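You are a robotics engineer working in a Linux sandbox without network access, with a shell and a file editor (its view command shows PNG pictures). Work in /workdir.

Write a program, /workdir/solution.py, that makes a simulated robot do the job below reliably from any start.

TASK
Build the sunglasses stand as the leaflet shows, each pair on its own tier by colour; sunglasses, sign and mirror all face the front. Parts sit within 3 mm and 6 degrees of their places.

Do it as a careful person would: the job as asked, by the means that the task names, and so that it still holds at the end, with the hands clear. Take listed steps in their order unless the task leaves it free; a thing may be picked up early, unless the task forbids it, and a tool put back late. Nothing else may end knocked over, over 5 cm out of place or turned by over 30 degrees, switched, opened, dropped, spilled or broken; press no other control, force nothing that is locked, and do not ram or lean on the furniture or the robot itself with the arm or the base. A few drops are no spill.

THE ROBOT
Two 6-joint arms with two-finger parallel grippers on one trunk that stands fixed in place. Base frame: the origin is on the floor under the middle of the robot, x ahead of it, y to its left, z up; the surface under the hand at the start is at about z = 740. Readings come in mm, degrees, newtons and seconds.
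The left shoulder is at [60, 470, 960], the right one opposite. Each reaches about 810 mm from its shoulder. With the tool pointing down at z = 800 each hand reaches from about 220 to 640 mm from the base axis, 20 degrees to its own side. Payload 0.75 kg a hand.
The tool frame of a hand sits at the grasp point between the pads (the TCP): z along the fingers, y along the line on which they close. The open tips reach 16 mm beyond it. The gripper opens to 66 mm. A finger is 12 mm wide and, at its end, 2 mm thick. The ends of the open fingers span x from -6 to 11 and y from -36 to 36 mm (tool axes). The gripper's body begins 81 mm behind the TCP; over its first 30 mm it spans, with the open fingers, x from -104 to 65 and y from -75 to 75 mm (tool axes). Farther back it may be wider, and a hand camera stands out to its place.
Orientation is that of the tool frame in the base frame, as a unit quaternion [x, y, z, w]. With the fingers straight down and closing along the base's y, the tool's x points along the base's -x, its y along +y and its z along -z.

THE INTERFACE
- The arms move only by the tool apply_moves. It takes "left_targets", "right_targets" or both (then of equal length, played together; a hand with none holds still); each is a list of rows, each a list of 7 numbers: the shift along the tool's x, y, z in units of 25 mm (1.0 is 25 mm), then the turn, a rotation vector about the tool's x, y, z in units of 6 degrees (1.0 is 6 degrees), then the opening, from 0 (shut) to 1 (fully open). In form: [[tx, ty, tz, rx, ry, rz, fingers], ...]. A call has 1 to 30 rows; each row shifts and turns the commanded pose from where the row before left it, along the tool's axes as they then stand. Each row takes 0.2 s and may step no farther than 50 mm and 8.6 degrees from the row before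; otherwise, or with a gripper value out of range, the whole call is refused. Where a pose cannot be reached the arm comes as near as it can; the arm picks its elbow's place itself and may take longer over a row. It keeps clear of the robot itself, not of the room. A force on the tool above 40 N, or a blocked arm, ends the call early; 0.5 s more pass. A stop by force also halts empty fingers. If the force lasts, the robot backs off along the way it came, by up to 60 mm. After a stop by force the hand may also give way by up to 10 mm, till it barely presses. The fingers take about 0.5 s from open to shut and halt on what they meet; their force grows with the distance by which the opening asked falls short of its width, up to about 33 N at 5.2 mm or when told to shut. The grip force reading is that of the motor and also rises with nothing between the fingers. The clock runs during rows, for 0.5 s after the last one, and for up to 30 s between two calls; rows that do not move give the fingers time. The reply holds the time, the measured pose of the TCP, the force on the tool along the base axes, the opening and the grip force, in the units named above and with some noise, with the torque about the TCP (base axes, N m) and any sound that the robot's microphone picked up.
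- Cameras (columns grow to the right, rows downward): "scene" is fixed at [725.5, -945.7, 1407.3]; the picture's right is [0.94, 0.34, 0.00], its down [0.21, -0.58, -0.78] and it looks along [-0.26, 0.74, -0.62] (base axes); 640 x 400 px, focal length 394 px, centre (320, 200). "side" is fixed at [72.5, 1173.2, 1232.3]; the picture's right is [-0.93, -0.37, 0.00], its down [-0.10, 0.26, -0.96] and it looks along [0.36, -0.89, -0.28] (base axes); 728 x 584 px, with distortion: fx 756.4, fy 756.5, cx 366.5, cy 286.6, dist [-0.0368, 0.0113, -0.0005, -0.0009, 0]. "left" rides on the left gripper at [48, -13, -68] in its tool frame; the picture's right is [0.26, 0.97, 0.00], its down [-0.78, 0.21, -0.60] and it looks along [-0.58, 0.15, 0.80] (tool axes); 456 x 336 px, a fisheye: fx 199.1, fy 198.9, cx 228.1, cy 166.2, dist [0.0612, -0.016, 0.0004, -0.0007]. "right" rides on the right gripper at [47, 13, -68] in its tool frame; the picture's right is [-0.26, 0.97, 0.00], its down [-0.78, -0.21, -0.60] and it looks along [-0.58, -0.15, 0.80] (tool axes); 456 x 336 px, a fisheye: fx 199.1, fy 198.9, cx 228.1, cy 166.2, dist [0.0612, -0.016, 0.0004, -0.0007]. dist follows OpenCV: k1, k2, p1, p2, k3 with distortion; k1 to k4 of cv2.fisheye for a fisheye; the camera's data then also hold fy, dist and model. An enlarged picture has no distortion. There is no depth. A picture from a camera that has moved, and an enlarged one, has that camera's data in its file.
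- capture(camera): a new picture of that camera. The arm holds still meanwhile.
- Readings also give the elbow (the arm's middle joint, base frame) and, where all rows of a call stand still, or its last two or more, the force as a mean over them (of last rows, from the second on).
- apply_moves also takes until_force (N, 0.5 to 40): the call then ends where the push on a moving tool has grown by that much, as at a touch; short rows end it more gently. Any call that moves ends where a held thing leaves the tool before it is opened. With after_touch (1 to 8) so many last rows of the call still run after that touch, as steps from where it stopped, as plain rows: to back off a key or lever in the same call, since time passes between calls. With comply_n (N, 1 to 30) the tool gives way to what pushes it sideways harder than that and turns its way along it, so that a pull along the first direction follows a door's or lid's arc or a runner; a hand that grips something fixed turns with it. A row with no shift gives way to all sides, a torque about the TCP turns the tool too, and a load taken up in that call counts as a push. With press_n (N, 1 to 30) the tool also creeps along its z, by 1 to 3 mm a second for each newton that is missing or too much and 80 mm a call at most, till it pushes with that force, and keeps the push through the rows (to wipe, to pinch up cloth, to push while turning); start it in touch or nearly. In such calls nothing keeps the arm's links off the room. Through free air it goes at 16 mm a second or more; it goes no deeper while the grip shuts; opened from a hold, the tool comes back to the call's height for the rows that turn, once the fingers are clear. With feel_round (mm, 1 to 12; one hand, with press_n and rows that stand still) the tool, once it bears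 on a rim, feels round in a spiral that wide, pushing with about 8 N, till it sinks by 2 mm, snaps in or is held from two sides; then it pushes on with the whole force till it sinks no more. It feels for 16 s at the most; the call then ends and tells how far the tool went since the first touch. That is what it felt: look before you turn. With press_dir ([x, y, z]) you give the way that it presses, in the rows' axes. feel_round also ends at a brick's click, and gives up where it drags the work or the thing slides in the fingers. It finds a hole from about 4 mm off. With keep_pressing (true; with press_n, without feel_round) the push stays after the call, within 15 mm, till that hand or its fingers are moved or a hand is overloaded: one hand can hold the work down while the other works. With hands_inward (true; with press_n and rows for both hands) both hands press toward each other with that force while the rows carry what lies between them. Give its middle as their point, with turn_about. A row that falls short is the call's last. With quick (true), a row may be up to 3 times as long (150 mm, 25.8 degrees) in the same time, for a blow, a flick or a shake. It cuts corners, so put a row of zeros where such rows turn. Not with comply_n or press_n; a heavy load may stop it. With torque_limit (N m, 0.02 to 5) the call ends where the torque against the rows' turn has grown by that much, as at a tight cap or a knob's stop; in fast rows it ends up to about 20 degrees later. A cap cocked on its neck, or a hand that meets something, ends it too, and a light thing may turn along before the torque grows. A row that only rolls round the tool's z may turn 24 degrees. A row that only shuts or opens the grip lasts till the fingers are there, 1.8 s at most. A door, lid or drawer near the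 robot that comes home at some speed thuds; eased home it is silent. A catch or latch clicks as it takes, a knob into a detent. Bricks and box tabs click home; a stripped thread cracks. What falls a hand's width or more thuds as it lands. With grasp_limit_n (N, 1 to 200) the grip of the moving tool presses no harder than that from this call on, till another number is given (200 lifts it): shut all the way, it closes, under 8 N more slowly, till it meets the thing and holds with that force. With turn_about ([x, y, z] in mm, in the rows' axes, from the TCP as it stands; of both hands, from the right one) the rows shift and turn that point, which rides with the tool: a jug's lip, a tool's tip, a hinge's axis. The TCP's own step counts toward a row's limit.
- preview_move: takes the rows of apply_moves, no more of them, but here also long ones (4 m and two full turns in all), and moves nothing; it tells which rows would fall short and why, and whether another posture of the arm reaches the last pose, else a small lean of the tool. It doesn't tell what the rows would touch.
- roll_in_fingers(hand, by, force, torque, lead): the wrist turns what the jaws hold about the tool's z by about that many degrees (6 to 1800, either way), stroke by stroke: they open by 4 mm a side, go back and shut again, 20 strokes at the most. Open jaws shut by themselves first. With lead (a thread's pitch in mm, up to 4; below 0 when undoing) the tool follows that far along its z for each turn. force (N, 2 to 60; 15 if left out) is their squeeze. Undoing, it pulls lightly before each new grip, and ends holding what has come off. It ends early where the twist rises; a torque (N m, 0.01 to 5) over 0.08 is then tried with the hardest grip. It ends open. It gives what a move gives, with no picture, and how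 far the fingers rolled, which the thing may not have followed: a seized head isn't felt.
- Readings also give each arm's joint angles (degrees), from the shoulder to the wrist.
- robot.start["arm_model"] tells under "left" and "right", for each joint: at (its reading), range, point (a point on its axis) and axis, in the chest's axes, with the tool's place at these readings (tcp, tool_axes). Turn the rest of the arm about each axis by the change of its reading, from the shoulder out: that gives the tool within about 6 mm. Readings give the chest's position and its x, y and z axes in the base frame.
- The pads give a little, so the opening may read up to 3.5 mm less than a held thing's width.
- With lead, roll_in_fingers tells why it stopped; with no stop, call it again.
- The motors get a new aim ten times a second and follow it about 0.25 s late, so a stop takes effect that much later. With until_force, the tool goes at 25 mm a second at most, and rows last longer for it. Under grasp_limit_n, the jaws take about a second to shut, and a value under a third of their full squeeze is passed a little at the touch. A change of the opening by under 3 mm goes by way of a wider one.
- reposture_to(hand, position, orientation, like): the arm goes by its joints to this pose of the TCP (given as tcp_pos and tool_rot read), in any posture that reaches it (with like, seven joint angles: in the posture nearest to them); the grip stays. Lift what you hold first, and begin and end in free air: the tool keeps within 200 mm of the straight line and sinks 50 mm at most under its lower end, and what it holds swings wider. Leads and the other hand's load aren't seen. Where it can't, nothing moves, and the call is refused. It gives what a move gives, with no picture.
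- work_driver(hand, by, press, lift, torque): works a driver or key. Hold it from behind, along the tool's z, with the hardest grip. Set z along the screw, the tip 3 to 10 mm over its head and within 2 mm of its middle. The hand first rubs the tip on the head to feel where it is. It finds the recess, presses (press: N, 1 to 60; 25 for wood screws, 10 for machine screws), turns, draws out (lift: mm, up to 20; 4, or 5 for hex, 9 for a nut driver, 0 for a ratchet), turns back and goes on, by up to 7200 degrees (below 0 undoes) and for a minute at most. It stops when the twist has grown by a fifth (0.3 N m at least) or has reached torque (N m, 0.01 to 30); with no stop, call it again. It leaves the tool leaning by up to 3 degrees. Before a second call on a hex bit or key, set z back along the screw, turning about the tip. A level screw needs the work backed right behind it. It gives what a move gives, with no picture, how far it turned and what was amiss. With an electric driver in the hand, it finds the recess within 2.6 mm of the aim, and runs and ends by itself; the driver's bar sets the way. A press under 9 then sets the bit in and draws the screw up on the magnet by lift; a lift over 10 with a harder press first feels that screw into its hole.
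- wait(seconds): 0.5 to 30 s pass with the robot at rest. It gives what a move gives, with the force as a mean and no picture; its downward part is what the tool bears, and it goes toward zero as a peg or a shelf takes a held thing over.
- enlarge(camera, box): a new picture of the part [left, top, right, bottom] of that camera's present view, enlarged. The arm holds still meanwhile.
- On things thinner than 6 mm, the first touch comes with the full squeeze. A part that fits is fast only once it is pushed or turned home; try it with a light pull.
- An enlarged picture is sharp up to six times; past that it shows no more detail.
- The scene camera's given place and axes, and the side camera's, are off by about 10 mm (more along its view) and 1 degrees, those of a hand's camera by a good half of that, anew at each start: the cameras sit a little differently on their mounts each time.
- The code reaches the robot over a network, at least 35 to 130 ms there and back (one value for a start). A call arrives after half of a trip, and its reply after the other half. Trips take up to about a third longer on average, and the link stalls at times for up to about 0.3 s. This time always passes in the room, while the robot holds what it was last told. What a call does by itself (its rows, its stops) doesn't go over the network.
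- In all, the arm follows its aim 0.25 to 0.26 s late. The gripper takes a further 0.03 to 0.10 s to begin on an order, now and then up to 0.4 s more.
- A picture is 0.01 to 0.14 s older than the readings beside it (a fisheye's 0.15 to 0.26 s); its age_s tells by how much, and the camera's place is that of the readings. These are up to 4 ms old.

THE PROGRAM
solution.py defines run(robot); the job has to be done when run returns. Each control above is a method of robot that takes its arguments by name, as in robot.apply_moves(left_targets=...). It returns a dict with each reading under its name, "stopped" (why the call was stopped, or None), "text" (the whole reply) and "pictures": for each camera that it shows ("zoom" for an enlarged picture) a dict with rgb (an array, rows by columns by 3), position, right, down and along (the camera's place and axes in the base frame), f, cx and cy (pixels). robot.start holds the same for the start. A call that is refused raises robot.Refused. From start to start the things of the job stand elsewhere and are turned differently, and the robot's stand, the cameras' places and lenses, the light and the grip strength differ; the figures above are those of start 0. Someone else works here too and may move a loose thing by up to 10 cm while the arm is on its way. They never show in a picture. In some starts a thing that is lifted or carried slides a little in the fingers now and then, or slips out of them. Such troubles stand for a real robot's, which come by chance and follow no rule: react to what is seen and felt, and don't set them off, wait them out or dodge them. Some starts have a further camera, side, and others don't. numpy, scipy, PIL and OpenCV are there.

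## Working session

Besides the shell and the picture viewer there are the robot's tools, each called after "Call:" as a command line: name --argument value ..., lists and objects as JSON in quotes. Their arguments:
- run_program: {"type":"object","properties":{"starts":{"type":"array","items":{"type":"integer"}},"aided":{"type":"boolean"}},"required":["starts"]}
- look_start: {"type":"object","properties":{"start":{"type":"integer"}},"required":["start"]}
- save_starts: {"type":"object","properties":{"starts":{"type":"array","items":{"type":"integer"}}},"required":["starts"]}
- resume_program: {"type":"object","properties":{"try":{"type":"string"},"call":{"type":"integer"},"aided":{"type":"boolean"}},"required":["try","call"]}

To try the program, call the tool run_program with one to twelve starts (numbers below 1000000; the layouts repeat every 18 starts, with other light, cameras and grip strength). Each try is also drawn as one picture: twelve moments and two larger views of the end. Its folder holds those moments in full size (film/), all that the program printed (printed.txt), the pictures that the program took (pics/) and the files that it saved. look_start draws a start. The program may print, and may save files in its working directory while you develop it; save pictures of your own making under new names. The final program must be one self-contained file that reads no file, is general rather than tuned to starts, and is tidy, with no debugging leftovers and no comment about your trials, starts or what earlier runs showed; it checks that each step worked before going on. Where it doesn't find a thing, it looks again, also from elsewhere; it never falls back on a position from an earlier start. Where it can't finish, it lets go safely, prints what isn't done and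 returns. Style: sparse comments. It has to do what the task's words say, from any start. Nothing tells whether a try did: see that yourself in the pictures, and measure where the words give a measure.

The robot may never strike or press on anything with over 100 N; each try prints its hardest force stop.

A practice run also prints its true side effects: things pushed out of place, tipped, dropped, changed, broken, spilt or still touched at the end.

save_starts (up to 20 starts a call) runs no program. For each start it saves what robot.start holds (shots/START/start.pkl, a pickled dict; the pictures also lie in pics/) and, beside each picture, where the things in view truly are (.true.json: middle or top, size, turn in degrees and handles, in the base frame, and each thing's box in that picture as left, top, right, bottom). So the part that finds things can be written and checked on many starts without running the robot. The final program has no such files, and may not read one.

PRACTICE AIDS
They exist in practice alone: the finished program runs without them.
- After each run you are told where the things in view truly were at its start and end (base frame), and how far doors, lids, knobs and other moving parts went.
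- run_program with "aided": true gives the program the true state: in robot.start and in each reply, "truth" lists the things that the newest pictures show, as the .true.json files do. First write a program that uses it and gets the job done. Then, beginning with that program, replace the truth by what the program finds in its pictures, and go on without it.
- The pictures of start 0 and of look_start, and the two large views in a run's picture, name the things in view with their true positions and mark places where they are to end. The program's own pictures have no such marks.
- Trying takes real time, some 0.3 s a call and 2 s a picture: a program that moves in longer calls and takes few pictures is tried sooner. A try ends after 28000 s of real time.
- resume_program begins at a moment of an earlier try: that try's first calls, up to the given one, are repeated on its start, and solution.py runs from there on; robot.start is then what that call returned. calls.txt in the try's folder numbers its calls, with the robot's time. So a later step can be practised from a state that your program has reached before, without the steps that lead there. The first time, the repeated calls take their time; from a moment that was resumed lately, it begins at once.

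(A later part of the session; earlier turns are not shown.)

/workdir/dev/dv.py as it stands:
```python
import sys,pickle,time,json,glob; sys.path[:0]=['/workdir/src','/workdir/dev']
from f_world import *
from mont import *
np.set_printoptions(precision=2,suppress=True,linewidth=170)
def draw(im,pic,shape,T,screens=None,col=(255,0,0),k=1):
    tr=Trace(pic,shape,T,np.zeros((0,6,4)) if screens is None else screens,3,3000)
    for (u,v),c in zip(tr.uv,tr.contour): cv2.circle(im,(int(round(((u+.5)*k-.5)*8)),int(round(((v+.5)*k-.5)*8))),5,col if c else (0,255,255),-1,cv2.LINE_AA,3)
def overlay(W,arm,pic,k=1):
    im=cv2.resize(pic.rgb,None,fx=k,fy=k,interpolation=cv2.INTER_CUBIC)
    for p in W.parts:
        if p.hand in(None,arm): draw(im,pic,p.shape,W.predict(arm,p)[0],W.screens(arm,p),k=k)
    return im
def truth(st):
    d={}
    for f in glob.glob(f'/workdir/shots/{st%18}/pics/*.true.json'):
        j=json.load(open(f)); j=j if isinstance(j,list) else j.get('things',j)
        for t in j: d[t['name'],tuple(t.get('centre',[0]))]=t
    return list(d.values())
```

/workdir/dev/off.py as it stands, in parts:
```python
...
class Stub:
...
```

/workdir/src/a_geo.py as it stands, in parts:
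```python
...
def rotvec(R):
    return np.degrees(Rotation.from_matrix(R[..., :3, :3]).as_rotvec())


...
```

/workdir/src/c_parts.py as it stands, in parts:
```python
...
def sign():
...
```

```bash
cd /workdir; cat src/b_shape.py src/d_vision.py
```

```text
from a_geo import *  #D

# ---------------------------------------------------------------- shapes

OAK, WALNUT, YELLOW, TEAL, PINK, RED, PRINT, BLANK, BLACK, WHITE, GLASS, ANY = range(12)
FIX, COUNTS = [], []  #D


def moved(solids, T):
    normals = solids[..., :3] @ T[:3, :3].T
    return np.dstack([normals, solids[..., 3] + normals @ T[:3, 3]])


class Shape:
    """A thing as edge samples to fit to pictures, spots of known tint, and boxes that hide and obstruct.
    A sample holds its point, direction, two face normals, rounding, tint and weight (below 0 within a face)."""

    def __init__(self):
        self.edges, self.spots, self.frames, self.halves, self.slack = [], [], [], [], []

    def line(self, a, b, n1, n2, radius, tint, weight=1.0, gap=2.0):
        a, b = np.array(a, float), np.array(b, float)
        n = max(round(norm(b - a) / gap), min(8, 1 + int(norm(b - a) / 0.5)))
        n = FIX.pop(0) if FIX else n  #D
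        COUNTS.append(n)  #D
        for t in (np.arange(n) + 0.5) / n:
            self.edges.append([*(a + t * (b - a)), *unit(b - a), *n1, *n2, radius, tint, weight])
        return self

    def box(self, frame, size, slack=0.3):
        self.frames.append(frame)
        self.halves.append(np.array(size) / 2)
        self.slack.append(np.ones(3) * slack)
        return self

    def patch(self, centre, u, v, normal, tint):
        steps = [np.linspace(-0.75, 0.75, int(np.clip(norm(w) / 4, 1, 7)) + 1) for w in (u, v)]
        self.spots += [[*(centre + i * u + j * v), *normal, tint] for i, j in lattice(*steps)]
        return self

    def block(self, x, y, z0, z1, sx, sy, corner, bevel, tint, plain=True):
        self.box(pose((x, y, (z0 + z1) / 2)), (sx, sy, z1 - z0), 0.25 + 0.3 * np.array([corner, corner, bevel]))
        centre, end = np.array([x, y, 0.0]), max(corner, bevel) + 0.5
        for n, t, depth, width in ((X, Y, sx, sy), (-X, Y, sx, sy), (Y, X, sy, sx), (-Y, X, sy, sx)):
            for z, up in ((z1 - bevel, Z), (z0 + bevel, -Z)):
                mid = centre + n * (depth / 2 - bevel) + Z * z
                self.line(mid - t * (width / 2 - end), mid + t * (width / 2 - end), n, up, bevel, tint)
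            if plain:
                self.patch(centre + n * depth / 2 + Z * (z0 + z1) / 2, t * width / 2, Z * (z1 - z0) / 2, n, tint)
        for z, up in ((z1, Z), (z0, -Z)):
            self.patch(centre + Z * z, X * sx / 2, Y * sy / 2, up, tint)
        for i, j in itertools.product((1, -1), repeat=2):
            foot = centre + [i * (sx / 2 - corner), j * (sy / 2 - corner), 0]
            self.line(foot + Z * (z0 + bevel + 0.5), foot + Z * (z1 - bevel - 0.5), i * X, j * Y, corner, tint)
        return self

    def tenon(self, y, z0, z1, sx, sy, tint, inset=1.3, rise=1.4):
        self.box(pose((0, y, (z0 + z1 - rise) / 2)), (sx, sy, z1 - z0 - rise))
        self.box(pose((0, y, z1 - rise)), (sx - 2 * inset, sy - 2 * inset, 2 * rise))
        ways, half = np.array([X, Y, -X, -Y]), np.array([sx, sy, 0]) / 2
        for n, t in zip(ways, np.roll(ways, -1, 0)):
            slant = unit(rise * n + inset * Z)
            for z, size, faces in ((z0, half, (n, -Z)), (z1 - rise, half, (n, slant)), (z1, half - inset, (slant, Z))):
                mid, reach = y * Y + z * Z + n * size, t * (size - 0.5)
                self.line(mid - reach, mid + reach, *faces, 0, tint, gap=1.5)
            foot = y * Y + (n + t) * half
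            self.line(foot + Z * (z0 + 0.7), foot + Z * (z1 - rise - 0.5), n, t, 0, tint, gap=1.5)
            self.patch(y * Y + n * half + Z * (z0 + z1) / 2, t * half, Z * (z1 - z0) / 2, n, tint)
        return self

    def hole(self, x, y, z, sx, sy, tint):
        for n, t, depth, width in ((X, Y, sx, sy), (-X, Y, sx, sy), (Y, X, sy, sx), (-Y, X, sy, sx)):
            mid = np.array([x, y, z]) + n * depth / 2
            self.line(mid - t * (width / 2 - 0.5), mid + t * (width / 2 - 0.5), Z, -n, 0, tint, -1.0, 1.2)
        return self

    def loop(self, points, side, face, radius, tint, weight=1.0):
        """A closed edge in an upright plane, between a flat face and the outer (1) or inner (-1) wall, or printed (0)."""
        along = unit(np.roll(points, -1, 0) - np.roll(points, 1, 0))
        for p, t in zip(points, along):
            self.edges.append([*p, *t, *(side * np.cross(Y, t) if side else face), *face, radius, tint, weight])
        return self

    def rod(self, a, b, thick, high, radius, tint, capped=False):
        a, b = np.array(a, float), np.array(b, float)
        way = unit(b - a)
        side = unit(np.cross(Z, way))
        up = np.cross(way, side)
        self.box(pose((a + b) / 2, np.c_[way, side, up]), (norm(b - a), thick, high), 0.25 + 0.3 * radius)
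        u, v = side * (thick / 2 - radius), up * (high / 2 - radius)
        for i, j in itertools.product((1, -1), repeat=2):
            self.line(a + i * u + j * v, b + i * u + j * v, i * side, j * up, radius, tint)
        self.spots += [[*p, *up, tint] for p in np.linspace(a, b, 2 + int(norm(b - a) / 12)) + up * high / 2]
        end = b - radius * way
        for i in (1, -1) if capped else ():
            self.line(end + i * u - v, end + i * u + v, i * side, way, radius, tint)
            self.line(end + i * v - u, end + i * v + u, i * up, way, radius, tint)
        return self

    def plate(self, points, thick, radius, tint):
        """An upright plate whose outline, less the rounding, runs through these points."""
        centre = points.mean(0)
        for face in (Y, -Y):
            self.loop(points + face * (thick / 2 - radius), 1, face, radius, tint)
            self.spots += [[*p, *face, tint] for p in points[::5] + face * thick / 2]
        corners = abs(points - centre)
        for corner in (corners[np.argmax(corners @ [np.cos(t), 0, np.sin(t)])] for t in np.radians([15, 45, 62, 80])):
            self.box(pose(centre), 2 * corner + Y * (thick - 2), (0.3, thick / 2 - 1.5, 0.3))
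        return self

    def solids(self, grow):
        normals = np.r_[np.eye(3), -np.eye(3)]
        return np.concatenate([moved(np.c_[normals, np.tile(half, 2)][None], frame)
                               for frame, half in zip(self.frames, self.halves + grow)])

    def holds(self, points):
        return (abs(app(inv(self.frames), points)) < self.halves[:, None]).all(2).any(0)

    def done(self, prune=True):
        E, self.frames, self.halves = np.array(self.edges), np.array(self.frames), np.array(self.halves)
        if prune:
            corner = E[:, :3] + (E[:, 6:9] + E[:, 9:12]) * E[:, 12:13]
            a, b = (self.holds(corner + s * 0.6 * (E[:, 6:9] - E[:, 9:12])) for s in (1, -1))
            buried = self.holds(corner + 0.6 * (E[:, 6:9] + E[:, 9:12]))
            foot = buried & b & ~a & (E[:, 11] < -0.99)
            E[foot, :3], E[foot, 9:12], E[foot, 12], E[foot, 14] = corner[foot], Z, 0, 0.3
            self.keep = foot | ~(a | b | buried) | (E[:, 14] < 0)  #D
            E = E[foot | ~(a | b | buried) | (E[:, 14] < 0)]
        self.edges, self.core, self.screen = E, self.solids(-np.array(self.slack)), self.solids(0.7)
        spots = np.array(self.spots)
        self.spots = spots[~self.holds(spots[:, :3] + 0.5 * spots[:, 3:6])]
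        self.corners = np.vstack([app(F, h * lattice(*[(-1, 1)] * 3)) for F, h in zip(self.frames, self.halves)])
        self.low, self.high = self.corners.min(0), self.corners.max(0)
        gaps = norm(self.corners[:, None] - self.corners * [-1, -1, 1], axis=2).min(1)
        self.plain = len(set(self.spots[:, 6])) == 1
        self.period = 180 if gaps.max() < 1 and self.plain else 360
        self.centre, self.radius = (self.low + self.high) / 2, norm(self.high - self.low) / 2
        return self


def oval(x, z, a, b, power, corner=None):
    """Evenly spaced points round an upright superellipse or, with a corner's size, a rounded oblong."""
    t = np.radians(np.arange(0.5, 361))
    half, size = np.array([a, 1, b]), np.array([corner or a, 1, corner or b])
    p = np.c_[np.cos(t), 0 * t, np.sin(t)]
    p = p / norm(p, power, axis=1, keepdims=True) * size + np.sign(p) * (half - size)
    way = np.r_[0, np.cumsum(norm(np.diff(p, axis=0), axis=1))]
    return np.array([np.interp(np.arange(100) / 100 * way[-1], way, v) for v in p.T]).T + [x, 0, z]
from b_shape import *  #D

# ---------------------------------------------------------------- pictures

class Picture:
    """A picture with its lens and its maps of colour, balanced on the grey table."""

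    def __init__(self, shot, white=None):
        self.rgb = shot["rgb"]
        self.size = np.array(self.rgb.shape[1::-1])
        self.f, self.c = np.array([shot["f"], shot.get("fy", shot["f"])]), np.array([shot["cx"], shot["cy"]]) - 0.5
        self.dist = shot["dist"] if shot.get("model") == "fisheye" else None
        smooth = cv2.GaussianBlur(self.rgb.astype(np.float32), (0, 0), 0.7)
        log = np.log(smooth + 12)
        light, a, b = log.mean(2), log[..., 0] - log[..., 1], log[..., 1] - log[..., 2]
        if white is None:
            grey = (np.hypot(a, b) < 0.2) & (light > 4.4) & (light < 5.5)
            white = [float(np.median(v[grey])) for v in (light, a, b)] if grey.any() else [5.0, 0.0, 0.0]
        self.white = white
        light, a, b = light - white[0], a - white[1], b - white[2]
        R, G, B = np.moveaxis(smooth * np.exp([-white[1], 0, white[2]]).astype(np.float32), 2, 0)
        self.colour = np.dstack([(R + G + B) / 3, 2.0 * (R - G), 1.6 * (G - B)])
        warm = ramp(a + b, 0.13, 0.26) * ramp(b, 0.0, 0.08) * ramp(b - a, 0.65, 0.4)
        reddish, plain = a / (abs(b) + 0.02), ramp(np.hypot(a, b), 0.22, 0.12)
        paper = cv2.morphologyEx(light, cv2.MORPH_CLOSE, np.ones((7, 7)))
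        ink = (ramp(paper - light, 0.15, 0.3) * ramp(paper, -0.3, -0.1) * plain).astype(np.float32)
        inked = cv2.blur(ink, (61, 61)) > 0.015
        page = cv2.morphologyEx(light, cv2.MORPH_CLOSE, np.ones((21, 21)))
        printed = inked * ramp(page - (np.percentile(page[inked], 80) if inked.any() else 0), -0.25, -0.12)
        walnut = warm * ramp(reddish, 0.7, 0.95)
        self.tints = np.array([
            warm * ramp(reddish, 1.05, 0.8),
            walnut,
            ramp(b - a, 0.35, 0.6) * ramp(b, 0.4, 0.6),
            ramp(a, -0.2, -0.45),
            ramp(a, 0.2, 0.35) * ramp(b, -0.05, -0.15) * ramp(a, 1.2, 0.9),
            ramp(a, 0.6, 0.9) * ramp(b, 0.25, 0.1),
            printed,
            1 - printed,
            plain * ramp(light, -0.1, -0.45),
            plain * ramp(light, -0.6, -0.2),
            1 - walnut,
            np.ones_like(a)], np.float32)

    def project(self, p):
        if self.dist is None:
            return p[..., :2] / np.maximum(p[..., 2:], 1.0) * self.f + self.c
        r = np.maximum(np.hypot(p[..., 0], p[..., 1]), 1e-9)
        t = np.arctan2(r, p[..., 2])
        return p[..., :2] * (t * np.polyval([*self.dist[::-1], 1], t * t) / r)[..., None] * self.f + self.c

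    def rays(self, uv):
        return np.c_[(uv - self.c) / self.f, np.ones(len(uv))]

    def inside(self, uv, margin=3):
        return ((uv > margin) & (uv < self.size - 1 - margin)).all(-1)


def sample(layer, uv):
    uv = uv.astype(np.float32)
    return cv2.remap(layer, uv[..., 0], uv[..., 1], cv2.INTER_LINEAR, borderMode=cv2.BORDER_REPLICATE)


def hidden(points, solids):
    """Which points are cut off from the eye by convex solids, all in the camera's frame."""
    if not len(points) or not len(solids):
        return np.zeros(len(points), bool)
    planes = np.swapaxes(solids, 0, 1).astype(np.float32)
    slope = planes[..., :3] @ points.T.astype(np.float32) + 1e-12
    meet = planes[..., 3:] / slope
    return (np.where(slope < 0, meet, 0).max(0).clip(0) < np.where(slope > 0, meet, 1).min(0).clip(max=0.996)).any(0)


def outline(shape, eye):
    """Where a shape's edges show from the eye: points, their outer sides, which are contours, which show at all."""
    E = shape.edges
    ray, n1, n2 = unit(eye - E[:, :3]), E[:, 6:9], E[:, 9:12]
    f1, f2 = (ray * n1).sum(1), (ray * n2).sum(1)
    contour = (f1 > 0) != (f2 > 0)
    side = unit(np.cross(E[:, 3:6], ray))
    side *= np.where((side * (n1 + n2)).sum(1) < 0, -1, 1)[:, None]
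    points = E[:, :3] + E[:, 12:13] * np.where(contour[:, None], side, (n1 + n2) * 0.707)
    crease = (np.minimum(f1, f2) > 0.08) & (E[:, 12] < 1.4)
    grazing = (E[:, 14] < 0) & (f1 < 0.25)
    return points, side, contour, ((contour & (abs(E[:, 14]) > 0.5)) | crease) & ~grazing


class Trace:
    """Edge evidence across the visible edges of a shape at the pose T in the camera's frame."""

    def __init__(self, pic, shape, T, screens, reach, most=500):
        points, side, contour, shows = outline(shape, inv(T)[:3, 3])
        cam = app(T, points)
        uv = pic.project(cam)
        rows = np.flatnonzero(shows & pic.inside(uv) & (cam[:, 2] > 15))
        stride = max(1, len(rows) // (2 * most))
        rows = rows[::stride]
        rows = rows[~hidden(cam[rows], np.concatenate([moved(shape.core, T), screens]))]
        self.share = stride * len(rows) / max(1, shows.sum())
        flow = np.stack([pic.project(cam[rows] + 0.1 * axis) - uv[rows] for axis in T[:3, :3].T], 2) * 10
        along = (flow @ shape.edges[rows, 3:6, None])[..., 0]
        keep = np.flatnonzero(norm(along, axis=1) > 0.25 * pic.f[0] / norm(cam[rows], axis=1))
        keep = keep[np.linspace(0, len(keep) - 1, min(most, len(keep))).astype(int)]
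        rows, flow, along = rows[keep], flow[keep], unit(along[keep])
        self.n, self.uv, self.contour = len(rows), uv[rows], contour[rows]
        self.rows = rows  #D
        if not self.n:
            return
        tint, weight = shape.edges[rows, 13].astype(int), shape.edges[rows, 14]
        normal = along[:, ::-1] * [1, -1]
        pull = (normal[:, None] @ flow)[:, 0]
        outward = np.where((pull * side[rows]).sum(1) < 0, -1, 1)[:, None]
        normal, pull = normal * outward, pull * outward
        self.normal = normal  #D
        self.slope = np.c_[pull, np.radians(np.cross(points[rows], pull))]
        self.weight = abs(weight) * np.where(self.contour | (weight < 0), 1, 0.5)

        steps = np.arange(-reach - 3, reach + 4)
        grid = self.uv[:, None] + steps[:, None] * normal[:, None]
        a, b, c = (sample(pic.colour, grid + k * along[:, None]) for k in (-1.5, 0, 1.5))
        mean = (a + b + c) / 3
        step = norm(mean[:, 4:-2] - mean[:, 2:-4], axis=2)
        contrast = np.maximum(step - 0.8 * norm(a - c, axis=2)[:, 3:-3], 0) / (mean[:, 3:-3, 0] + 25)
        dye = np.zeros(grid.shape[:2], np.float32)
        for k in np.unique(tint):
            dye[tint == k] = sample(pic.tints[k], grid[tint == k])
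        inner, outer = np.maximum(dye[:, :-6], dye[:, 1:-5]), dye[:, 6:]
        rim = (self.contour & (weight > 0.5) & (tint != ANY))[:, None]
        suits = np.where(rim, inner * (1 - 0.45 * outer), np.maximum(inner, outer))
        strength = contrast / (contrast + 0.08) * (0.12 + 0.88 * suits) * pic.inside(grid[:, 3:-3], 1)
        peak = (step[:, 1:-1] >= step[:, :-2]) & (step[:, 1:-1] > step[:, 2:])
        curve = np.minimum(step[:, :-2] - 2 * step[:, 1:-1] + step[:, 2:], -1e-6)
        spot, value = peak * (steps[4:-4] + 0.5 * (step[:, :-2] - step[:, 2:]) / curve), peak * strength[:, 1:-1]
        best = np.argsort(-value, axis=1)[:, :5]
        self.spot, self.value = np.take_along_axis(spot, best, 1), np.take_along_axis(value, best, 1)

    def match(self, shift, sigma):
        """Each sample's distance to its likeliest edge, and its weight."""
        gap = self.spot - shift[:, None]
        w = self.value ** 2 * np.exp(-0.5 * (gap / sigma) ** 2)
        total = w.sum(1)
        return (w * gap).sum(1) / (total + 1e-9), self.weight * total / (total + 0.08)

    def score(self, shift):
        """The mean support of the edges, and that of the edges which fix the worst supported direction."""
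        support = (self.value * np.exp(-0.5 * (self.spot - shift[:, None]) ** 2)).max(1)
        weights = self.weight * (unit(self.slope[:, :3]) ** 4).T
        return support @ self.weight / self.weight.sum(), ((weights @ support + 2) / (weights.sum(1) + 4)).min()


def fill(pic, shape, T, screens):
    """How much of what should show of a shape has the right tint."""
    spots = shape.spots[(unit(inv(T)[:3, 3] - shape.spots[:, :3]) * shape.spots[:, 3:6]).sum(1) > 0.2]
    cam = app(T, spots[:, :3])
    uv = pic.project(cam)
    shows = pic.inside(uv) & (cam[:, 2] > 15) & ~hidden(cam, np.concatenate([moved(shape.core, T), screens]))
    u, v = np.rint(uv[shows]).astype(int).T
    return (pic.tints[spots[shows, 6].astype(int), v, u].sum() + 1.5) / (shows.sum() + 2)


class Fit:
    """A shape's pose fitted to a picture's edges, from the guess T with covariance cov in the shape's frame."""

    def __init__(self, pic, shape, T, cov, screens):
        self.good = self.score = self.weakest = self.fill = self.facing = self.n = self.share = self.strain = 0
        self.root = np.linalg.cholesky(cov)

        def trace(v, reach, most):
            return Trace(pic, shape, T @ nudge(self.root @ v), screens, reach, most)

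        v = np.zeros(6)
        first = trace(v, 2, 60)
        self.expected = first.share
        if first.n < 8:
            return
        reach = int(np.clip(2.5 * np.percentile(norm(first.slope @ self.root, axis=1), 75), 5, 70))
        ranked = []
        for start in [v] + (self.starts(trace(v, reach, 220), reach) if reach > 6 else []):
            tr = trace(start, 10, 220)
            if tr.n >= 8:
                end, (score, weakest) = self.settle(tr, start, (4, 3, 2, 2, 1.5, 1, 1) if reach > 6 else (2.5, 2, 1.5, 1, 1))
                ranked.append(((0.75 * score + 0.25 * weakest) * min(1, tr.n / 30) - 0.004 * end @ end, end))
        v = max(ranked, key=lambda r: r[0])[1] if ranked else v
        for sigmas in ((2, 1.5, 1, 1), (1, 0.8, 0.8, 0.8)):
            tr = trace(v, 6, 500)
            if tr.n < 8:
                return
            v, scores = self.settle(tr, v, sigmas)
        self.T, self.n, self.share, self.strain = T @ nudge(self.root @ v), tr.n, tr.share, norm(v)
        self.score, self.weakest, self.fill = *scores, fill(pic, shape, self.T, screens)
        self.facing = self.fill - fill(pic, shape, self.T @ HALF_TURN, screens)
        self.good = self.score > max(0.3, 0.08 * self.strain) and self.weakest > 0.15 and self.fill > 0.3 and self.n > 25
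        self.trace = tr  #D

    def starts(self, tr, reach):
        slope, blur, grid = tr.slope @ self.root, max(1.5, reach / 12), np.arange(-reach, reach + 1)
        table = (tr.value[:, None] * np.exp(-0.5 * ((tr.spot[:, None] - grid[:, None]) / blur) ** 2)).max(2)
        table = np.pad(table * tr.weight[:, None], ((0, 0), (1, 1))).astype(np.float32)
        cloud = RNG.normal(size=(1500, 6)) * RNG.uniform(0.3, 1.3, (1500, 1))
        for jitter in (0.3, 0.12, 0):
            index = np.clip(np.rint(cloud @ slope.T).astype(int) + reach + 1, 0, 2 * reach + 2)
            cloud = cloud[np.argsort(0.004 * tr.n * (cloud ** 2).sum(1) - table[np.arange(tr.n), index].sum(1))]
            if jitter:
                cloud = np.repeat(cloud[:100], 15, 0)
                cloud += jitter * RNG.normal(size=cloud.shape) * (np.arange(1500) % 15 > 0)[:, None]
        starts = []
        for v in cloud[:300]:
            if len(starts) < 4 and all(norm(slope @ (v - s)) > 1.5 * blur * np.sqrt(tr.n) for s in starts):
                starts.append(v)
        return starts

    def settle(self, tr, v, sigmas):
        slope, d = tr.slope @ self.root, np.zeros(6)
        for sigma in sigmas:
            gap, w = tr.match(slope @ d, sigma)
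            w = w * 0.2 / sigma ** 2
            d = d + np.linalg.solve((slope.T * w) @ slope + np.eye(6), (slope.T * w) @ gap - v - d)
        gap, w = tr.match(slope @ d, sigmas[-1])
        weighted = tr.slope.T * w * 0.2 / sigmas[-1] ** 2
        self.info, self.pull = weighted @ tr.slope, weighted @ gap
        return v + d, tr.score(slope @ d)
```

```bash
cd /workdir; cat runs/017_start54/log.txt runs/017_start55/log.txt | cut -c1-260; cat > dev/w10.py <<'E'
import pickle,numpy as np
np.set_printoptions(precision=2,suppress=True,linewidth=170)
for run in ('017_start54','017_start55'):
    D=pickle.load(open(f'/workdir/runs/{run}/joint.pkl','rb'))
    for arm in('right','left'):
        R=[d for d in D if d[0]==arm]
        s,q0,c,q,tau=(np.array([d[i] for d in R]) for i in (3,4,5,6,7)); tag=np.array([d[1] for d in R]); pace=np.array([d[2] for d in R])
        print(run,arm,'still creep',abs((q-q0)[tag=='still']).max(0))
        for j in range(6):
            m=(tag!='still')&(abs(q-q0)[:,j]>0.2)
            sg=np.sign(q-q0)[m,j]; e=(c-q)[m,j]
            A=np.c_[np.ones(m.sum()),sg,tau[m,j]]
            x=np.linalg.solve(A.T@A+np.diag([0,0,1e-3]),A.T@e); r=e-A@x
            print('  j',j,'n',m.sum(),'bias,fric,sag',x,'rms %.2f'%r.std(),'tau range',tau[m,j].min().round(1),tau[m,j].max().round(1),'by pace',np.array([(r*sg)[pace[m]==p].mean() for p in(.1,.2,.5)]))
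E
python dev/w10.py
```

```text
   0 right 1.5 [-0.32, -1.04, -0.05, 0.01, 0.17, -0.26] _joint angles: [-15.3, -17.6, 0.0, 113.2, 0.0, 85.4, -0.5] right_elbow: [26.5, -464.4, 1263.7] chest position: [-0.0, 0.1, 959.9] chest axes: [[1.0, -0.0001, 0.0], [0.0001, 1.0, 0.0], [0.0, 0.0, 1.0]]
   1 left 4.0 [-0.03, -1.12, 0.13, 0.03, -0.4, 0.03] _joint angles: [-15.4, -17.6, 0.0, 113.2, 0.0, 85.5, -0.6] right_elbow: [26.5, -464.4, 1263.7] chest position: [-0.0, 0.1, 959.9] chest axes: [[1.0, 0.0001, 0.0], [-0.0001, 1.0, 0.0], [0.0, 0.0, 1.0]]
   1 right 2.1 [-0.36, -1.04, 0.04, 0.06, -0.27, -0.31]  right_joint angles: [-15.2, -17.6, 0.0, 113.1, -0.1, 85.8, -0.4] right_elbow: [27.9, -459.8, 1262.5] chest position: [-0.2, 0.1, 960.0] chest axes: [[1.0, 0.0, 0.0], [0.0, 1.0, 0.0], [0.0, 0.0, 1.0]]
   2 left 4.3 [0.01, -0.85, -0.01, 0.08, -0.19, -0.29] joint angles: [-15.3, -17.7, 0.0, 113.2, -0.1, 85.8, -0.5] right_elbow: [27.9, -459.8, 1262.5] chest position: [-0.2, 0.1, 960.0] chest axes: [[1.0, 0.0001, 0.0], [-0.0001, 1.0, 0.0], [0.0, 0.0, 1.0]]
017_start54 right still creep [0.04 0.11 0.16 0.1  0.2  0.14]
  j 0 n 56 bias,fric,sag [-0.08  0.08  0.  ] rms 0.11 tau range 0.0 0.0 by pace [ 0.05  0.05 -0.06]
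  j 1 n 41 bias,fric,sag [ 0.13  0.83 -0.18] rms 0.24 tau range 4.6 8.3 by pace [-0.05  0.1  -0.01]
  j 2 n 56 bias,fric,sag [-1.21  0.3   0.22] rms 0.31 tau range 2.9 3.9 by pace [ 0.05  0.01 -0.06]
  j 3 n 57 bias,fric,sag [ 0.05  0.11 -1.39] rms 0.16 tau range -0.0 0.0 by pace [ 0.01  0.02 -0.03]
  j 4 n 57 bias,fric,sag [ 0.06  0.14 -0.89] rms 0.25 tau range -0.0 0.3 by pace [-0.06  0.11 -0.04]
  j 5 n 55 bias,fric,sag [-0.17  0.12  0.  ] rms 0.20 tau range 0.0 0.0 by pace [ 0.02  0.06 -0.07]
017_start54 left still creep [0.05 0.06 0.07 0.16 0.24 0.1 ]
  j 0 n 49 bias,fric,sag [-0.01  0.13  0.  ] rms 0.12 tau range 0.0 0.0 by pace [ 0.01  0.08 -0.04]
  j 1 n 44 bias,fric,sag [-0.27  0.77 -0.11] rms 0.16 tau range 4.8 8.5 by pace [ 0.05 -0.03 -0.05]
  j 2 n 57 bias,fric,sag [ 0.69  0.34 -0.36] rms 0.27 tau range 2.8 3.9 by pace [ 0.05 -0.09  0.01]
  j 3 n 50 bias,fric,sag [-0.03  0.17  1.75] rms 0.17 tau range -0.0 0.0 by pace [ 0.04  0.02 -0.05]
  j 4 n 57 bias,fric,sag [0.16 0.17 0.09] rms 0.24 tau range -0.1 0.4 by pace [-0.04  0.02 -0.01]
  j 5 n 59 bias,fric,sag [-0.03  0.13  0.  ] rms 0.21 tau range 0.0 0.0 by pace [0.01 0.01 0.02]
017_start55 right still creep [0.04 0.15 0.1  0.11 0.39 0.39]
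  j 0 n 55 bias,fric,sag [-0.06  0.14  0.  ] rms 0.09 tau range 0.0 0.0 by pace [-0.01  0.04 -0.01]
  j 1 n 42 bias,fric,sag [ 0.18  0.74 -0.19] rms 0.25 tau range 4.6 8.3 by pace [ 0.01 -0.03  0.01]
  j 2 n 56 bias,fric,sag [-0.85  0.35  0.15] rms 0.23 tau range 2.9 3.9 by pace [-0.03 -0.03  0.04]
  j 3 n 57 bias,fric,sag [ 0.05  0.09 -3.16] rms 0.16 tau range -0.0 0.0 by pace [-0.02  0.03 -0.01]
  j 4 n 58 bias,fric,sag [-0.01  0.16 -0.86] rms 0.22 tau range -0.0 0.3 by pace [-0.04  0.04  0.01]
  j 5 n 56 bias,fric,sag [-0.17  0.12  0.  ] rms 0.21 tau range 0.0 0.0 by pace [-0.05  0.05  0.  ]
017_start55 left still creep [0.06 0.13 0.24 0.13 0.29 0.13]
  j 0 n 50 bias,fric,sag [-0.07  0.13  0.  ] rms 0.11 tau range 0.0 0.0 by pace [ 0.03  0.01 -0.01]
  j 1 n 47 bias,fric,sag [-0.21  0.76 -0.12] rms 0.16 tau range 4.8 8.5 by pace [ 0.02  0.01 -0.06]
  j 2 n 52 bias,fric,sag [ 0.31  0.34 -0.27] rms 0.23 tau range 2.9 3.9 by pace [-0.03 -0.    0.  ]
  j 3 n 59 bias,fric,sag [0.03 0.08 2.23] rms 0.16 tau range -0.0 0.0 by pace [ 0.03 -0.   -0.04]
  j 4 n 57 bias,fric,sag [ 0.24  0.13 -0.39] rms 0.23 tau range -0.1 0.4 by pace [ 0.01  0.03 -0.01]
  j 5 n 60 bias,fric,sag [-0.09  0.11  0.  ] rms 0.20 tau range 0.0 0.0 by pace [-0.01  0.04 -0.  ]
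```

View /workdir/start0/pics/000_scene.png

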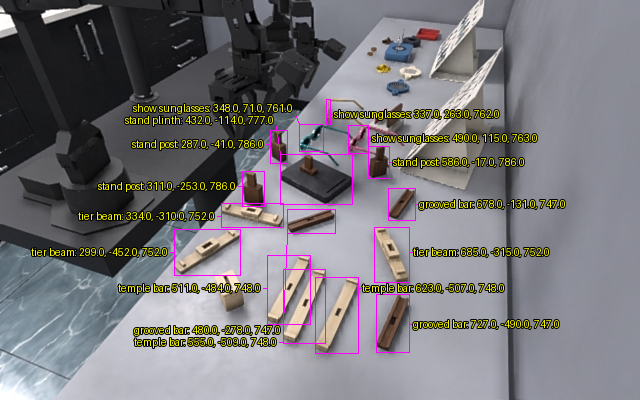

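```bash
cd /workdir; cat > dev/w11.py <<'E'
import pickle,numpy as np
import matplotlib
E
python dev/w11.py 2>&1 | tail -1
cat > dev/w11.py <<'E'
import pickle,numpy as np
np.set_printoptions(precision=2,suppress=True,linewidth=170)
D=pickle.load(open(f'/workdir/runs/017_start54/joint.pkl','rb'))
R=[d for d in D if d[0]=='right']
for d in R[:28]:
    print(d[1][:3],d[2],'dc',d[5]-d[3],'dq',d[6]-d[4],'e',d[5]-d[6])
E
python dev/w11.py
```

```text
ModuleNotFoundError: No module named 'matplotlib'
far 1 dc [ 73.11  56.15 -48.14  -0.   -18.01   0.66] dq [ 72.97  55.62 -47.35   0.14 -17.77   0.45] e [-0.19 -0.51 -0.84 -0.13 -0.08 -0.04]
sma 0.1 dc [ 0.02  1.44 -0.91  0.86 -0.36 -0.15] dq [ 0.01  1.13 -0.4   0.38 -0.8  -0.01] e [-0.18 -0.2  -1.35  0.36  0.37 -0.17]
sma 0.2 dc [ 0.31 -1.62  0.99 -1.43  0.67  0.19] dq [-0.02  0.1  -0.36 -0.94  1.27  0.18] e [ 0.15 -1.92 -0.01 -0.13 -0.24 -0.16]
sma 0.5 dc [-0.75  1.62 -0.87  0.43 -1.4  -0.34] dq [-0.46  0.27 -0.43  0.06 -1.54 -0.53] e [-0.15 -0.56 -0.44  0.23 -0.1   0.03]
sma 0.1 dc [-1.35 -4.29  3.19 -1.44  0.99  3.75] dq [-1.28 -2.37  2.59 -1.21  1.14  3.73] e [-0.22 -2.48  0.16  0.01 -0.25  0.05]
sma 0.2 dc [ 2.52  3.57 -2.3   1.15 -0.54 -2.56] dq [ 2.31  1.55 -1.34  0.93 -0.72 -2.14] e [-0.01 -0.46 -0.79  0.23 -0.08 -0.37]
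sti 1 dc [0. 0. 0. 0. 0. 0.] dq [ 0.01  0.02 -0.03 -0.    0.02  0.01] e [-0.02 -0.48 -0.76  0.23 -0.1  -0.37]
sma 0.5 dc [-0.72 -1.49  0.09  0.76  0.79 -0.4 ] dq [-0.58  0.05 -0.35  0.81  0.84 -0.43] e [-0.16 -2.01 -0.31  0.18 -0.14 -0.34]
sma 0.1 dc [-1.17  0.91 -0.36 -1.64  0.29  0.56] dq [-1.2   0.   -0.01 -1.11  0.1   0.18] e [-0.13 -1.11 -0.66 -0.35  0.04  0.04]
sma 0.2 dc [ 1.71 -3.02  3.43  1.38 -0.35  0.76] dq [ 1.53 -1.77  2.71  0.91 -0.05  0.89] e [ 0.05 -2.35  0.05  0.12 -0.25 -0.09]
sma 0.5 dc [-1.12  3.9  -2.79  0.48 -0.67 -1.24] dq [-1.07  1.62 -1.16  0.66 -1.25 -1.19] e [ 0.   -0.07 -1.58 -0.05  0.33 -0.14]
sma 0.1 dc [ 0.25 -1.86  0.1  -0.12  1.04 -0.61] dq [ 0.24  0.02 -0.63 -0.24  1.13 -0.44] e [ 0.01 -1.96 -0.86  0.07  0.25 -0.31]
sti 1 dc [0. 0. 0. 0. 0. 0.] dq [-0.01 -0.11  0.16  0.05 -0.2  -0.03] e [ 0.02 -1.84 -1.01  0.02  0.45 -0.29]
sma 0.2 dc [-0.26 -1.63  0.01  0.23  0.55 -0.62] dq [-0.1  -1.19 -0.29  0.09  0.81 -0.79] e [-0.13 -2.29 -0.71  0.15  0.19 -0.12]
sma 0.5 dc [-1.14  4.14  2.35  2.68 -3.52  0.53] dq [-1.18  2.17  1.79  2.8  -3.09  0.25] e [-0.09 -0.32 -0.15  0.04 -0.25  0.17]
sma 0.1 dc [ 2.34 -1.92 -2.7  -4.25  2.85  0.93] dq [ 2.14 -0.14 -1.95 -4.    2.29  1.25] e [ 0.11 -2.1  -0.9  -0.21  0.32 -0.15]
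sma 0.2 dc [-0.3   1.02  0.03  0.61 -0.01 -1.15] dq [-0.05 -0.01 -0.18  0.51  0.23 -1.09] e [-0.15 -1.07 -0.69 -0.11  0.08 -0.22]
sma 0.5 dc [ 0.5  -2.96  1.05 -0.7  -0.7  -0.2 ] dq [ 0.4  -1.74  0.48 -0.81 -0.55 -0.08] e [-0.04 -2.28 -0.12 -0.01 -0.07 -0.34]
sti 1 dc [0. 0. 0. 0. 0. 0.] dq [ 0.   -0.01 -0.02  0.    0.03 -0.  ] e [-0.04 -2.27 -0.1  -0.01 -0.1  -0.34]
sma 0.1 dc [ 0.32 -1.67 -2.3  -2.55 -1.34 -0.02] dq [ 0.18 -1.75 -1.41 -2.27 -1.29 -0.36] e [ 0.1  -2.19 -0.99 -0.29 -0.14 -0.  ]
sma 0.2 dc [-1.78  4.28  0.69  3.99  2.01  0.44] dq [-1.48  2.14  0.6   3.37  1.04  0.46] e [-0.2  -0.05 -0.9   0.33  0.82 -0.03]
sma 0.5 dc [ 1.   -0.16  0.8  -0.62 -0.24 -0.23] dq [ 0.92  0.22  0.22 -0.43  0.4   0.08] e [-0.13 -0.43 -0.32  0.13  0.18 -0.34]
sma 0.1 dc [ 0.87 -1.55 -1.47 -1.09 -0.78  1.15] dq [ 0.83  0.01 -0.96 -1.11 -0.65  1.07] e [-0.09 -1.99 -0.83  0.16  0.05 -0.25]
sma 0.2 dc [-0.05 -3.17 -0.22  0.71  1.91 -1.11] dq [-0.09 -3.   -0.54  0.66  1.64 -0.95] e [-0.05 -2.16 -0.51  0.21  0.32 -0.41]
sti 1 dc [0. 0. 0. 0. 0. 0.] dq [ 0.   -0.02 -0.05  0.    0.07 -0.  ] e [-0.05 -2.15 -0.46  0.21  0.25 -0.41]
sma 0.5 dc [-1.05  5.54  1.77  0.31 -1.29  0.06] dq [-1.07  3.73  1.53  0.43 -0.95 -0.43] e [-0.03 -0.34 -0.22  0.09 -0.08  0.09]
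sma 0.1 dc [-0.53 -1.68 -0.93  0.04 -0.13  0.35] dq [-0.42  0.09 -0.24  0.01 -0.1   0.15] e [-0.14 -2.11 -0.91  0.12 -0.1   0.29]
far 1 dc [-33.44 -30.89  49.83   0.22  -7.78  -0.09] dq [-33.62 -31.86  49.35   0.23  -7.67   0.28] e [ 0.04 -1.15 -0.42  0.11 -0.21 -0.09]
```

```bash
cd /workdir; cat > dev/w11.py <<'E'
import pickle,numpy as np
np.set_printoptions(precision=2,suppress=True,linewidth=170)
R=[];G=[]
for run in ('017_start54','017_start55'):
    D=pickle.load(open(f'/workdir/runs/{run}/joint.pkl','rb'))
    k=-1
    for d in D:
        k+=d[1]=='far'
        if d[1]=='small': R.append(d);G.append((k%3,k//3,run=='017_start55'))
s,q0,c,q,tau=(np.array([d[i] for d in R]) for i in (3,4,5,6,7)); G=np.array(G); e=c-q; dq=q-q0
for post in range(3):
    print('posture',post,q[G[:,0]==post].mean(0))
    for js in([1,2,4],[0,3,5]):
        m=(G[:,0]==post)&(abs(dq[:,js])>0.12).all(1)
        A=np.c_[np.sign(dq[m][:,js]),G[m,1]==0,G[m,1]==1]
        for j in js:
            x=np.linalg.lstsq(A,e[m,j],rcond=None)[0]; print('  e',j,'n',m.sum(),x,'rms %.2f'%(e[m,j]-A@x).std())
E
python dev/w11.py
```

```text
posture 0 [-0.17 38.46 65.65 -0.11 67.55  0.12]
  e 1 n 52 [ 0.87 -0.   -0.   -1.29 -1.23] rms 0.16
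  e 2 n 52 [-0.03  0.3   0.02 -0.5  -0.59] rms 0.29
  e 4 n 52 [-0.01 -0.    0.15  0.09  0.15] rms 0.23
  e 0 n 56 [ 0.12 -0.   -0.02 -0.03 -0.01] rms 0.07
  e 3 n 56 [-0.01  0.12  0.02  0.02 -0.08] rms 0.13
  e 5 n 56 [-0.04  0.    0.09 -0.13  0.04] rms 0.14
posture 1 [ -0.01   6.86 114.7    0.02  59.37  -0.1 ]
  e 1 n 50 [ 0.57  0.06  0.09 -0.78 -0.92] rms 0.22
  e 2 n 50 [-0.02  0.35 -0.05 -0.44 -0.44] rms 0.14
  e 4 n 50 [ 0.02  0.    0.24 -0.03  0.23] rms 0.17
  e 0 n 58 [ 0.14 -0.01  0.02 -0.09 -0.06] rms 0.11
  e 3 n 58 [-0.01  0.1  -0.01  0.05  0.04] rms 0.15
  e 5 n 58 [ 0.01 -0.03  0.14 -0.18 -0.11] rms 0.21
posture 2 [-0.11 21.3  70.19  0.14 55.5   0.38]
  e 1 n 43 [ 0.84  0.08  0.05 -1.28 -1.05] rms 0.16
  e 2 n 43 [-0.11  0.21 -0.12 -0.3  -0.72] rms 0.26
  e 4 n 43 [ 0.12  0.15  0.27 -0.24  0.18] rms 0.22
  e 0 n 58 [ 0.12  0.01 -0.01 -0.06 -0.11] rms 0.09
  e 3 n 58 [0.02 0.09 0.05 0.1  0.04] rms 0.19
  e 5 n 58 [-0.03  0.01  0.12 -0.18 -0.13] rms 0.21
```

```bash
cd /workdir; cat dev/off.py | head -40; cat >> dev/w11.py <<'E'
import sys; sys.path[:0]=['/workdir/src','/workdir/dev']
from off import *
np.set_printoptions(precision=2,suppress=True,linewidth=170)
st=pickle.load(open('/workdir/shots/0/start.pkl','rb'))
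class Rb: start=st
a=Arm(Rb,'right')
for post in range(3):
    m=(G[:,0]==post)&(abs(dq)>0.1)[:,1:3].all(1)
    res=np.zeros((m.sum(),6))
    for j in range(6):
        A=np.c_[np.sign(dq[m][:,j])*(abs(dq[m][:,j])>.1),np.ones(m.sum())]
        x=np.linalg.lstsq(A,e[m,j],rcond=None)[0]; res[:,j]=e[m,j]-A@x
    print(np.corrcoef(res.T))
    T0,T1=a.fk(q[m]),a.fk(q[m]+res)
    d=np.c_[(T1-T0)[:,:3,3],rotvec(T1@inv(T0))]
    print('cart rms',d.std(0)); print(np.corrcoef(d.T))
E
OMP_NUM_THREADS=1 python dev/w11.py | tail -39
```

```text
import os; os.environ['OMP_NUM_THREADS']=os.environ['OPENBLAS_NUM_THREADS']='1'
from dv import *
import h_cell as h_job, dbg
class Stub:
    def __init__(s,st): s.start=pickle.load(open(f'/workdir/shots/{st%18}/start.pkl','rb'))
def zooms(run): return sorted(glob.glob(f'/workdir/runs/{run}/pics/*_zoom.png'))
def state(run,name='state'): return pickle.load(open(f'/workdir/runs/{run}/{name}.pkl','rb'))
def picture(run,L):
    f=zooms(run)[L.get('shot',L['n']+3)]; c=json.load(open(f[:-3]+'json')); c['rgb']=cv2.imread(f)[...,::-1].copy()
    return Picture(c,L['white'])
def replay(run,n,S=None,cls=None):
    S=S or state(run); L=[l for l in S['looks'] if l['n']==n][0]
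    W=(cls or h_job.Cell)(Stub(int(run.split('start')[-1]))); arm=[a for a in W.arms if a.name==L['arm']][0]
    arm.mount=L['eye']; arm.q=arm.ik(L['C']@inv(L['eye'])); arm.width=L['width']; W.cov*=.1**2
    for k,T,h,b,_ in L['parts']:
        p=W.add(k,T,on_table(1,.5)); p.built=b
        if h: W.put(p,inv(arm.tool())@T,np.array([1,1,1,1,1,1.]),arm); arm.held=p
    return W,arm,picture(run,L)
[[ 1.    0.12 -0.1  -0.6  -0.01  0.35]
 [ 0.12  1.   -0.81  0.09  0.84 -0.  ]
 [-0.1  -0.81  1.   -0.1  -0.74  0.02]
 [-0.6   0.09 -0.1   1.    0.28 -0.38]
 [-0.01  0.84 -0.74  0.28  1.    0.03]
 [ 0.35 -0.    0.02 -0.38  0.03  1.  ]]
cart rms [0.76 0.84 1.02 0.2  0.17 0.16]
[[ 1.    0.19  0.57  0.1  -0.35  0.18]
 [ 0.19  1.    0.18  0.46 -0.13  0.32]
 [ 0.57  0.18  1.    0.07 -0.63  0.02]
 [ 0.1   0.46  0.07  1.   -0.15 -0.13]
 [-0.35 -0.13 -0.63 -0.15  1.   -0.11]
 [ 0.18  0.32  0.02 -0.13 -0.11  1.  ]]
[[ 1.    0.19 -0.18 -0.56  0.27  0.57]
 [ 0.19  1.   -0.33 -0.21  0.02  0.14]
 [-0.18 -0.33  1.    0.32 -0.42 -0.1 ]
 [-0.56 -0.21  0.32  1.   -0.01 -0.6 ]
 [ 0.27  0.02 -0.42 -0.01  1.    0.09]
 [ 0.57  0.14 -0.1  -0.6   0.09  1.  ]]
cart rms [0.85 0.6  1.6  0.17 0.29 0.16]
[[ 1.   -0.26  0.27 -0.2  -0.59  0.09]
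 [-0.26  1.   -0.06  0.34  0.25  0.13]
 [ 0.27 -0.06  1.    0.18 -0.74  0.02]
 [-0.2   0.34  0.18  1.   -0.09  0.02]
 [-0.59  0.25 -0.74 -0.09  1.    0.04]
 [ 0.09  0.13  0.02  0.02  0.04  1.  ]]
[[ 1.   -0.05  0.18 -0.64 -0.13  0.44]
 [-0.05  1.   -0.64 -0.06  0.56  0.17]
 [ 0.18 -0.64  1.   -0.04 -0.84 -0.1 ]
 [-0.64 -0.06 -0.04  1.   -0.02 -0.64]
 [-0.13  0.56 -0.84 -0.02  1.    0.19]
 [ 0.44  0.17 -0.1  -0.64  0.19  1.  ]]
cart rms [0.74 0.83 2.1  0.23 0.21 0.17]
[[ 1.    0.31 -0.12 -0.13  0.19  0.1 ]
 [ 0.31  1.   -0.36  0.16  0.27  0.22]
 [-0.12 -0.36  1.    0.36 -0.57  0.09]
 [-0.13  0.16  0.36  1.   -0.15  0.05]
 [ 0.19  0.27 -0.57 -0.15  1.   -0.15]
 [ 0.1   0.22  0.09  0.05 -0.15  1.  ]]
```

```bash
cd /workdir; cat > dev/w12.py <<'E'
import sys; sys.path[:0]=['/workdir/src','/workdir/dev']
from off import *
np.set_printoptions(precision=2,suppress=True,linewidth=170)
for run in ('017_start54','017_start55'):
  D=pickle.load(open(f'/workdir/runs/{run}/joint.pkl','rb'))
  for name in('right','left'):
    R=[d for d in D if d[0]==name]
    s,q0,c,q,tau=(np.array([d[i] for d in R]) for i in (3,4,5,6,7)); tag=np.array([d[1] for d in R]); pace=np.array([d[2] for d in R])
    a=Arm(Stub(0),name)
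    dq=q-q0; F=np.array([.12,.8,.3,.1,.15,.12])
    e=c-q-F*np.sign(dq)
    Tc,Tq=a.fk(q+e),a.fk(q); d=np.c_[(Tc-Tq)[:,:3,3],rotvec(Tc@inv(Tq))]
    st=np.c_[(a.fk(c)-a.fk(s))[:,:3,3],rotvec(a.fk(c)@inv(a.fk(s)))]
    m=tag=='small'
    for k in(1,5):
        x=d[m,k]-d[m,k].mean(); print(run,name,k,'rms %.2f'%x.std(),'auto %.2f %.2f'%(np.corrcoef(x[1:],x[:-1])[0,1],np.corrcoef(x[2:],x[:-2])[0,1]),'step corr %.2f'%np.corrcoef(x,st[m,k])[0,1],'by pace',np.array([x[pace[m]==p].std() for p in(.1,.2,.5)]),'by size',np.array([x[i::2].std() for i in range(2)]))
    if name=='right': print(d[:28,1]); print(d[:28,5])
E
OMP_NUM_THREADS=1 python dev/w12.py
```

```text
017_start54 right 1 rms 1.82 auto 0.69 0.66 step corr -0.00 by pace [1.88 1.64 1.88] by size [1.87 1.76]
017_start54 right 5 rms 0.16 auto -0.36 -0.06 step corr 0.18 by pace [0.17 0.18 0.14] by size [0.16 0.16]
[1.08 2.57 3.94 1.9  2.79 2.57 3.68 3.39 3.01 2.48 5.05 4.21 5.15 2.75 3.58 3.14 1.62 2.07 0.91 2.73 3.38 2.62 2.89 1.33 0.72 3.53 4.78 2.98]
[-0.1  -0.3   0.56 -0.21 -0.05  0.08  0.27  0.16  0.13  0.13  0.19  0.05  0.33 -0.03 -0.    0.28  0.12  0.04  0.21 -0.11  0.01  0.15  0.11  0.33  0.21 -0.11 -0.19  0.36]
017_start54 left 1 rms 1.40 auto 0.31 0.34 step corr -0.04 by pace [1.15 1.72 1.26] by size [1.19 1.57]
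017_start54 left 5 rms 0.16 auto -0.16 0.04 step corr 0.25 by pace [0.19 0.14 0.14] by size [0.19 0.13]
017_start55 right 1 rms 1.87 auto 0.48 0.48 step corr 0.24 by pace [2.19 1.83 1.44] by size [1.87 1.84]
017_start55 right 5 rms 0.19 auto -0.04 -0.14 step corr 0.47 by pace [0.21 0.2  0.13] by size [0.2  0.18]
[ 1.89  2.33  5.62  2.64  2.49  3.28  4.29  1.7   0.86  2.99  4.15  5.23  4.25  1.96  2.37  3.64  3.25  3.28  4.15  3.24 -0.38  2.02  3.18  1.32  3.67  2.83  1.87 -0.22]
[-0.21 -0.09  0.43  0.16  0.02  0.3   0.5  -0.   -0.27  0.12  0.05  0.31  0.27  0.1  -0.1   0.29  0.12  0.26  0.5   0.22 -0.12  0.02  0.23  0.24  0.46  0.01 -0.06  0.1 ]
017_start55 left 1 rms 1.35 auto 0.64 0.65 step corr 0.12 by pace [1.34 1.32 1.39] by size [1.45 1.25]
017_start55 left 5 rms 0.17 auto 0.02 -0.01 step corr 0.21 by pace [0.18 0.19 0.14] by size [0.15 0.18]
```

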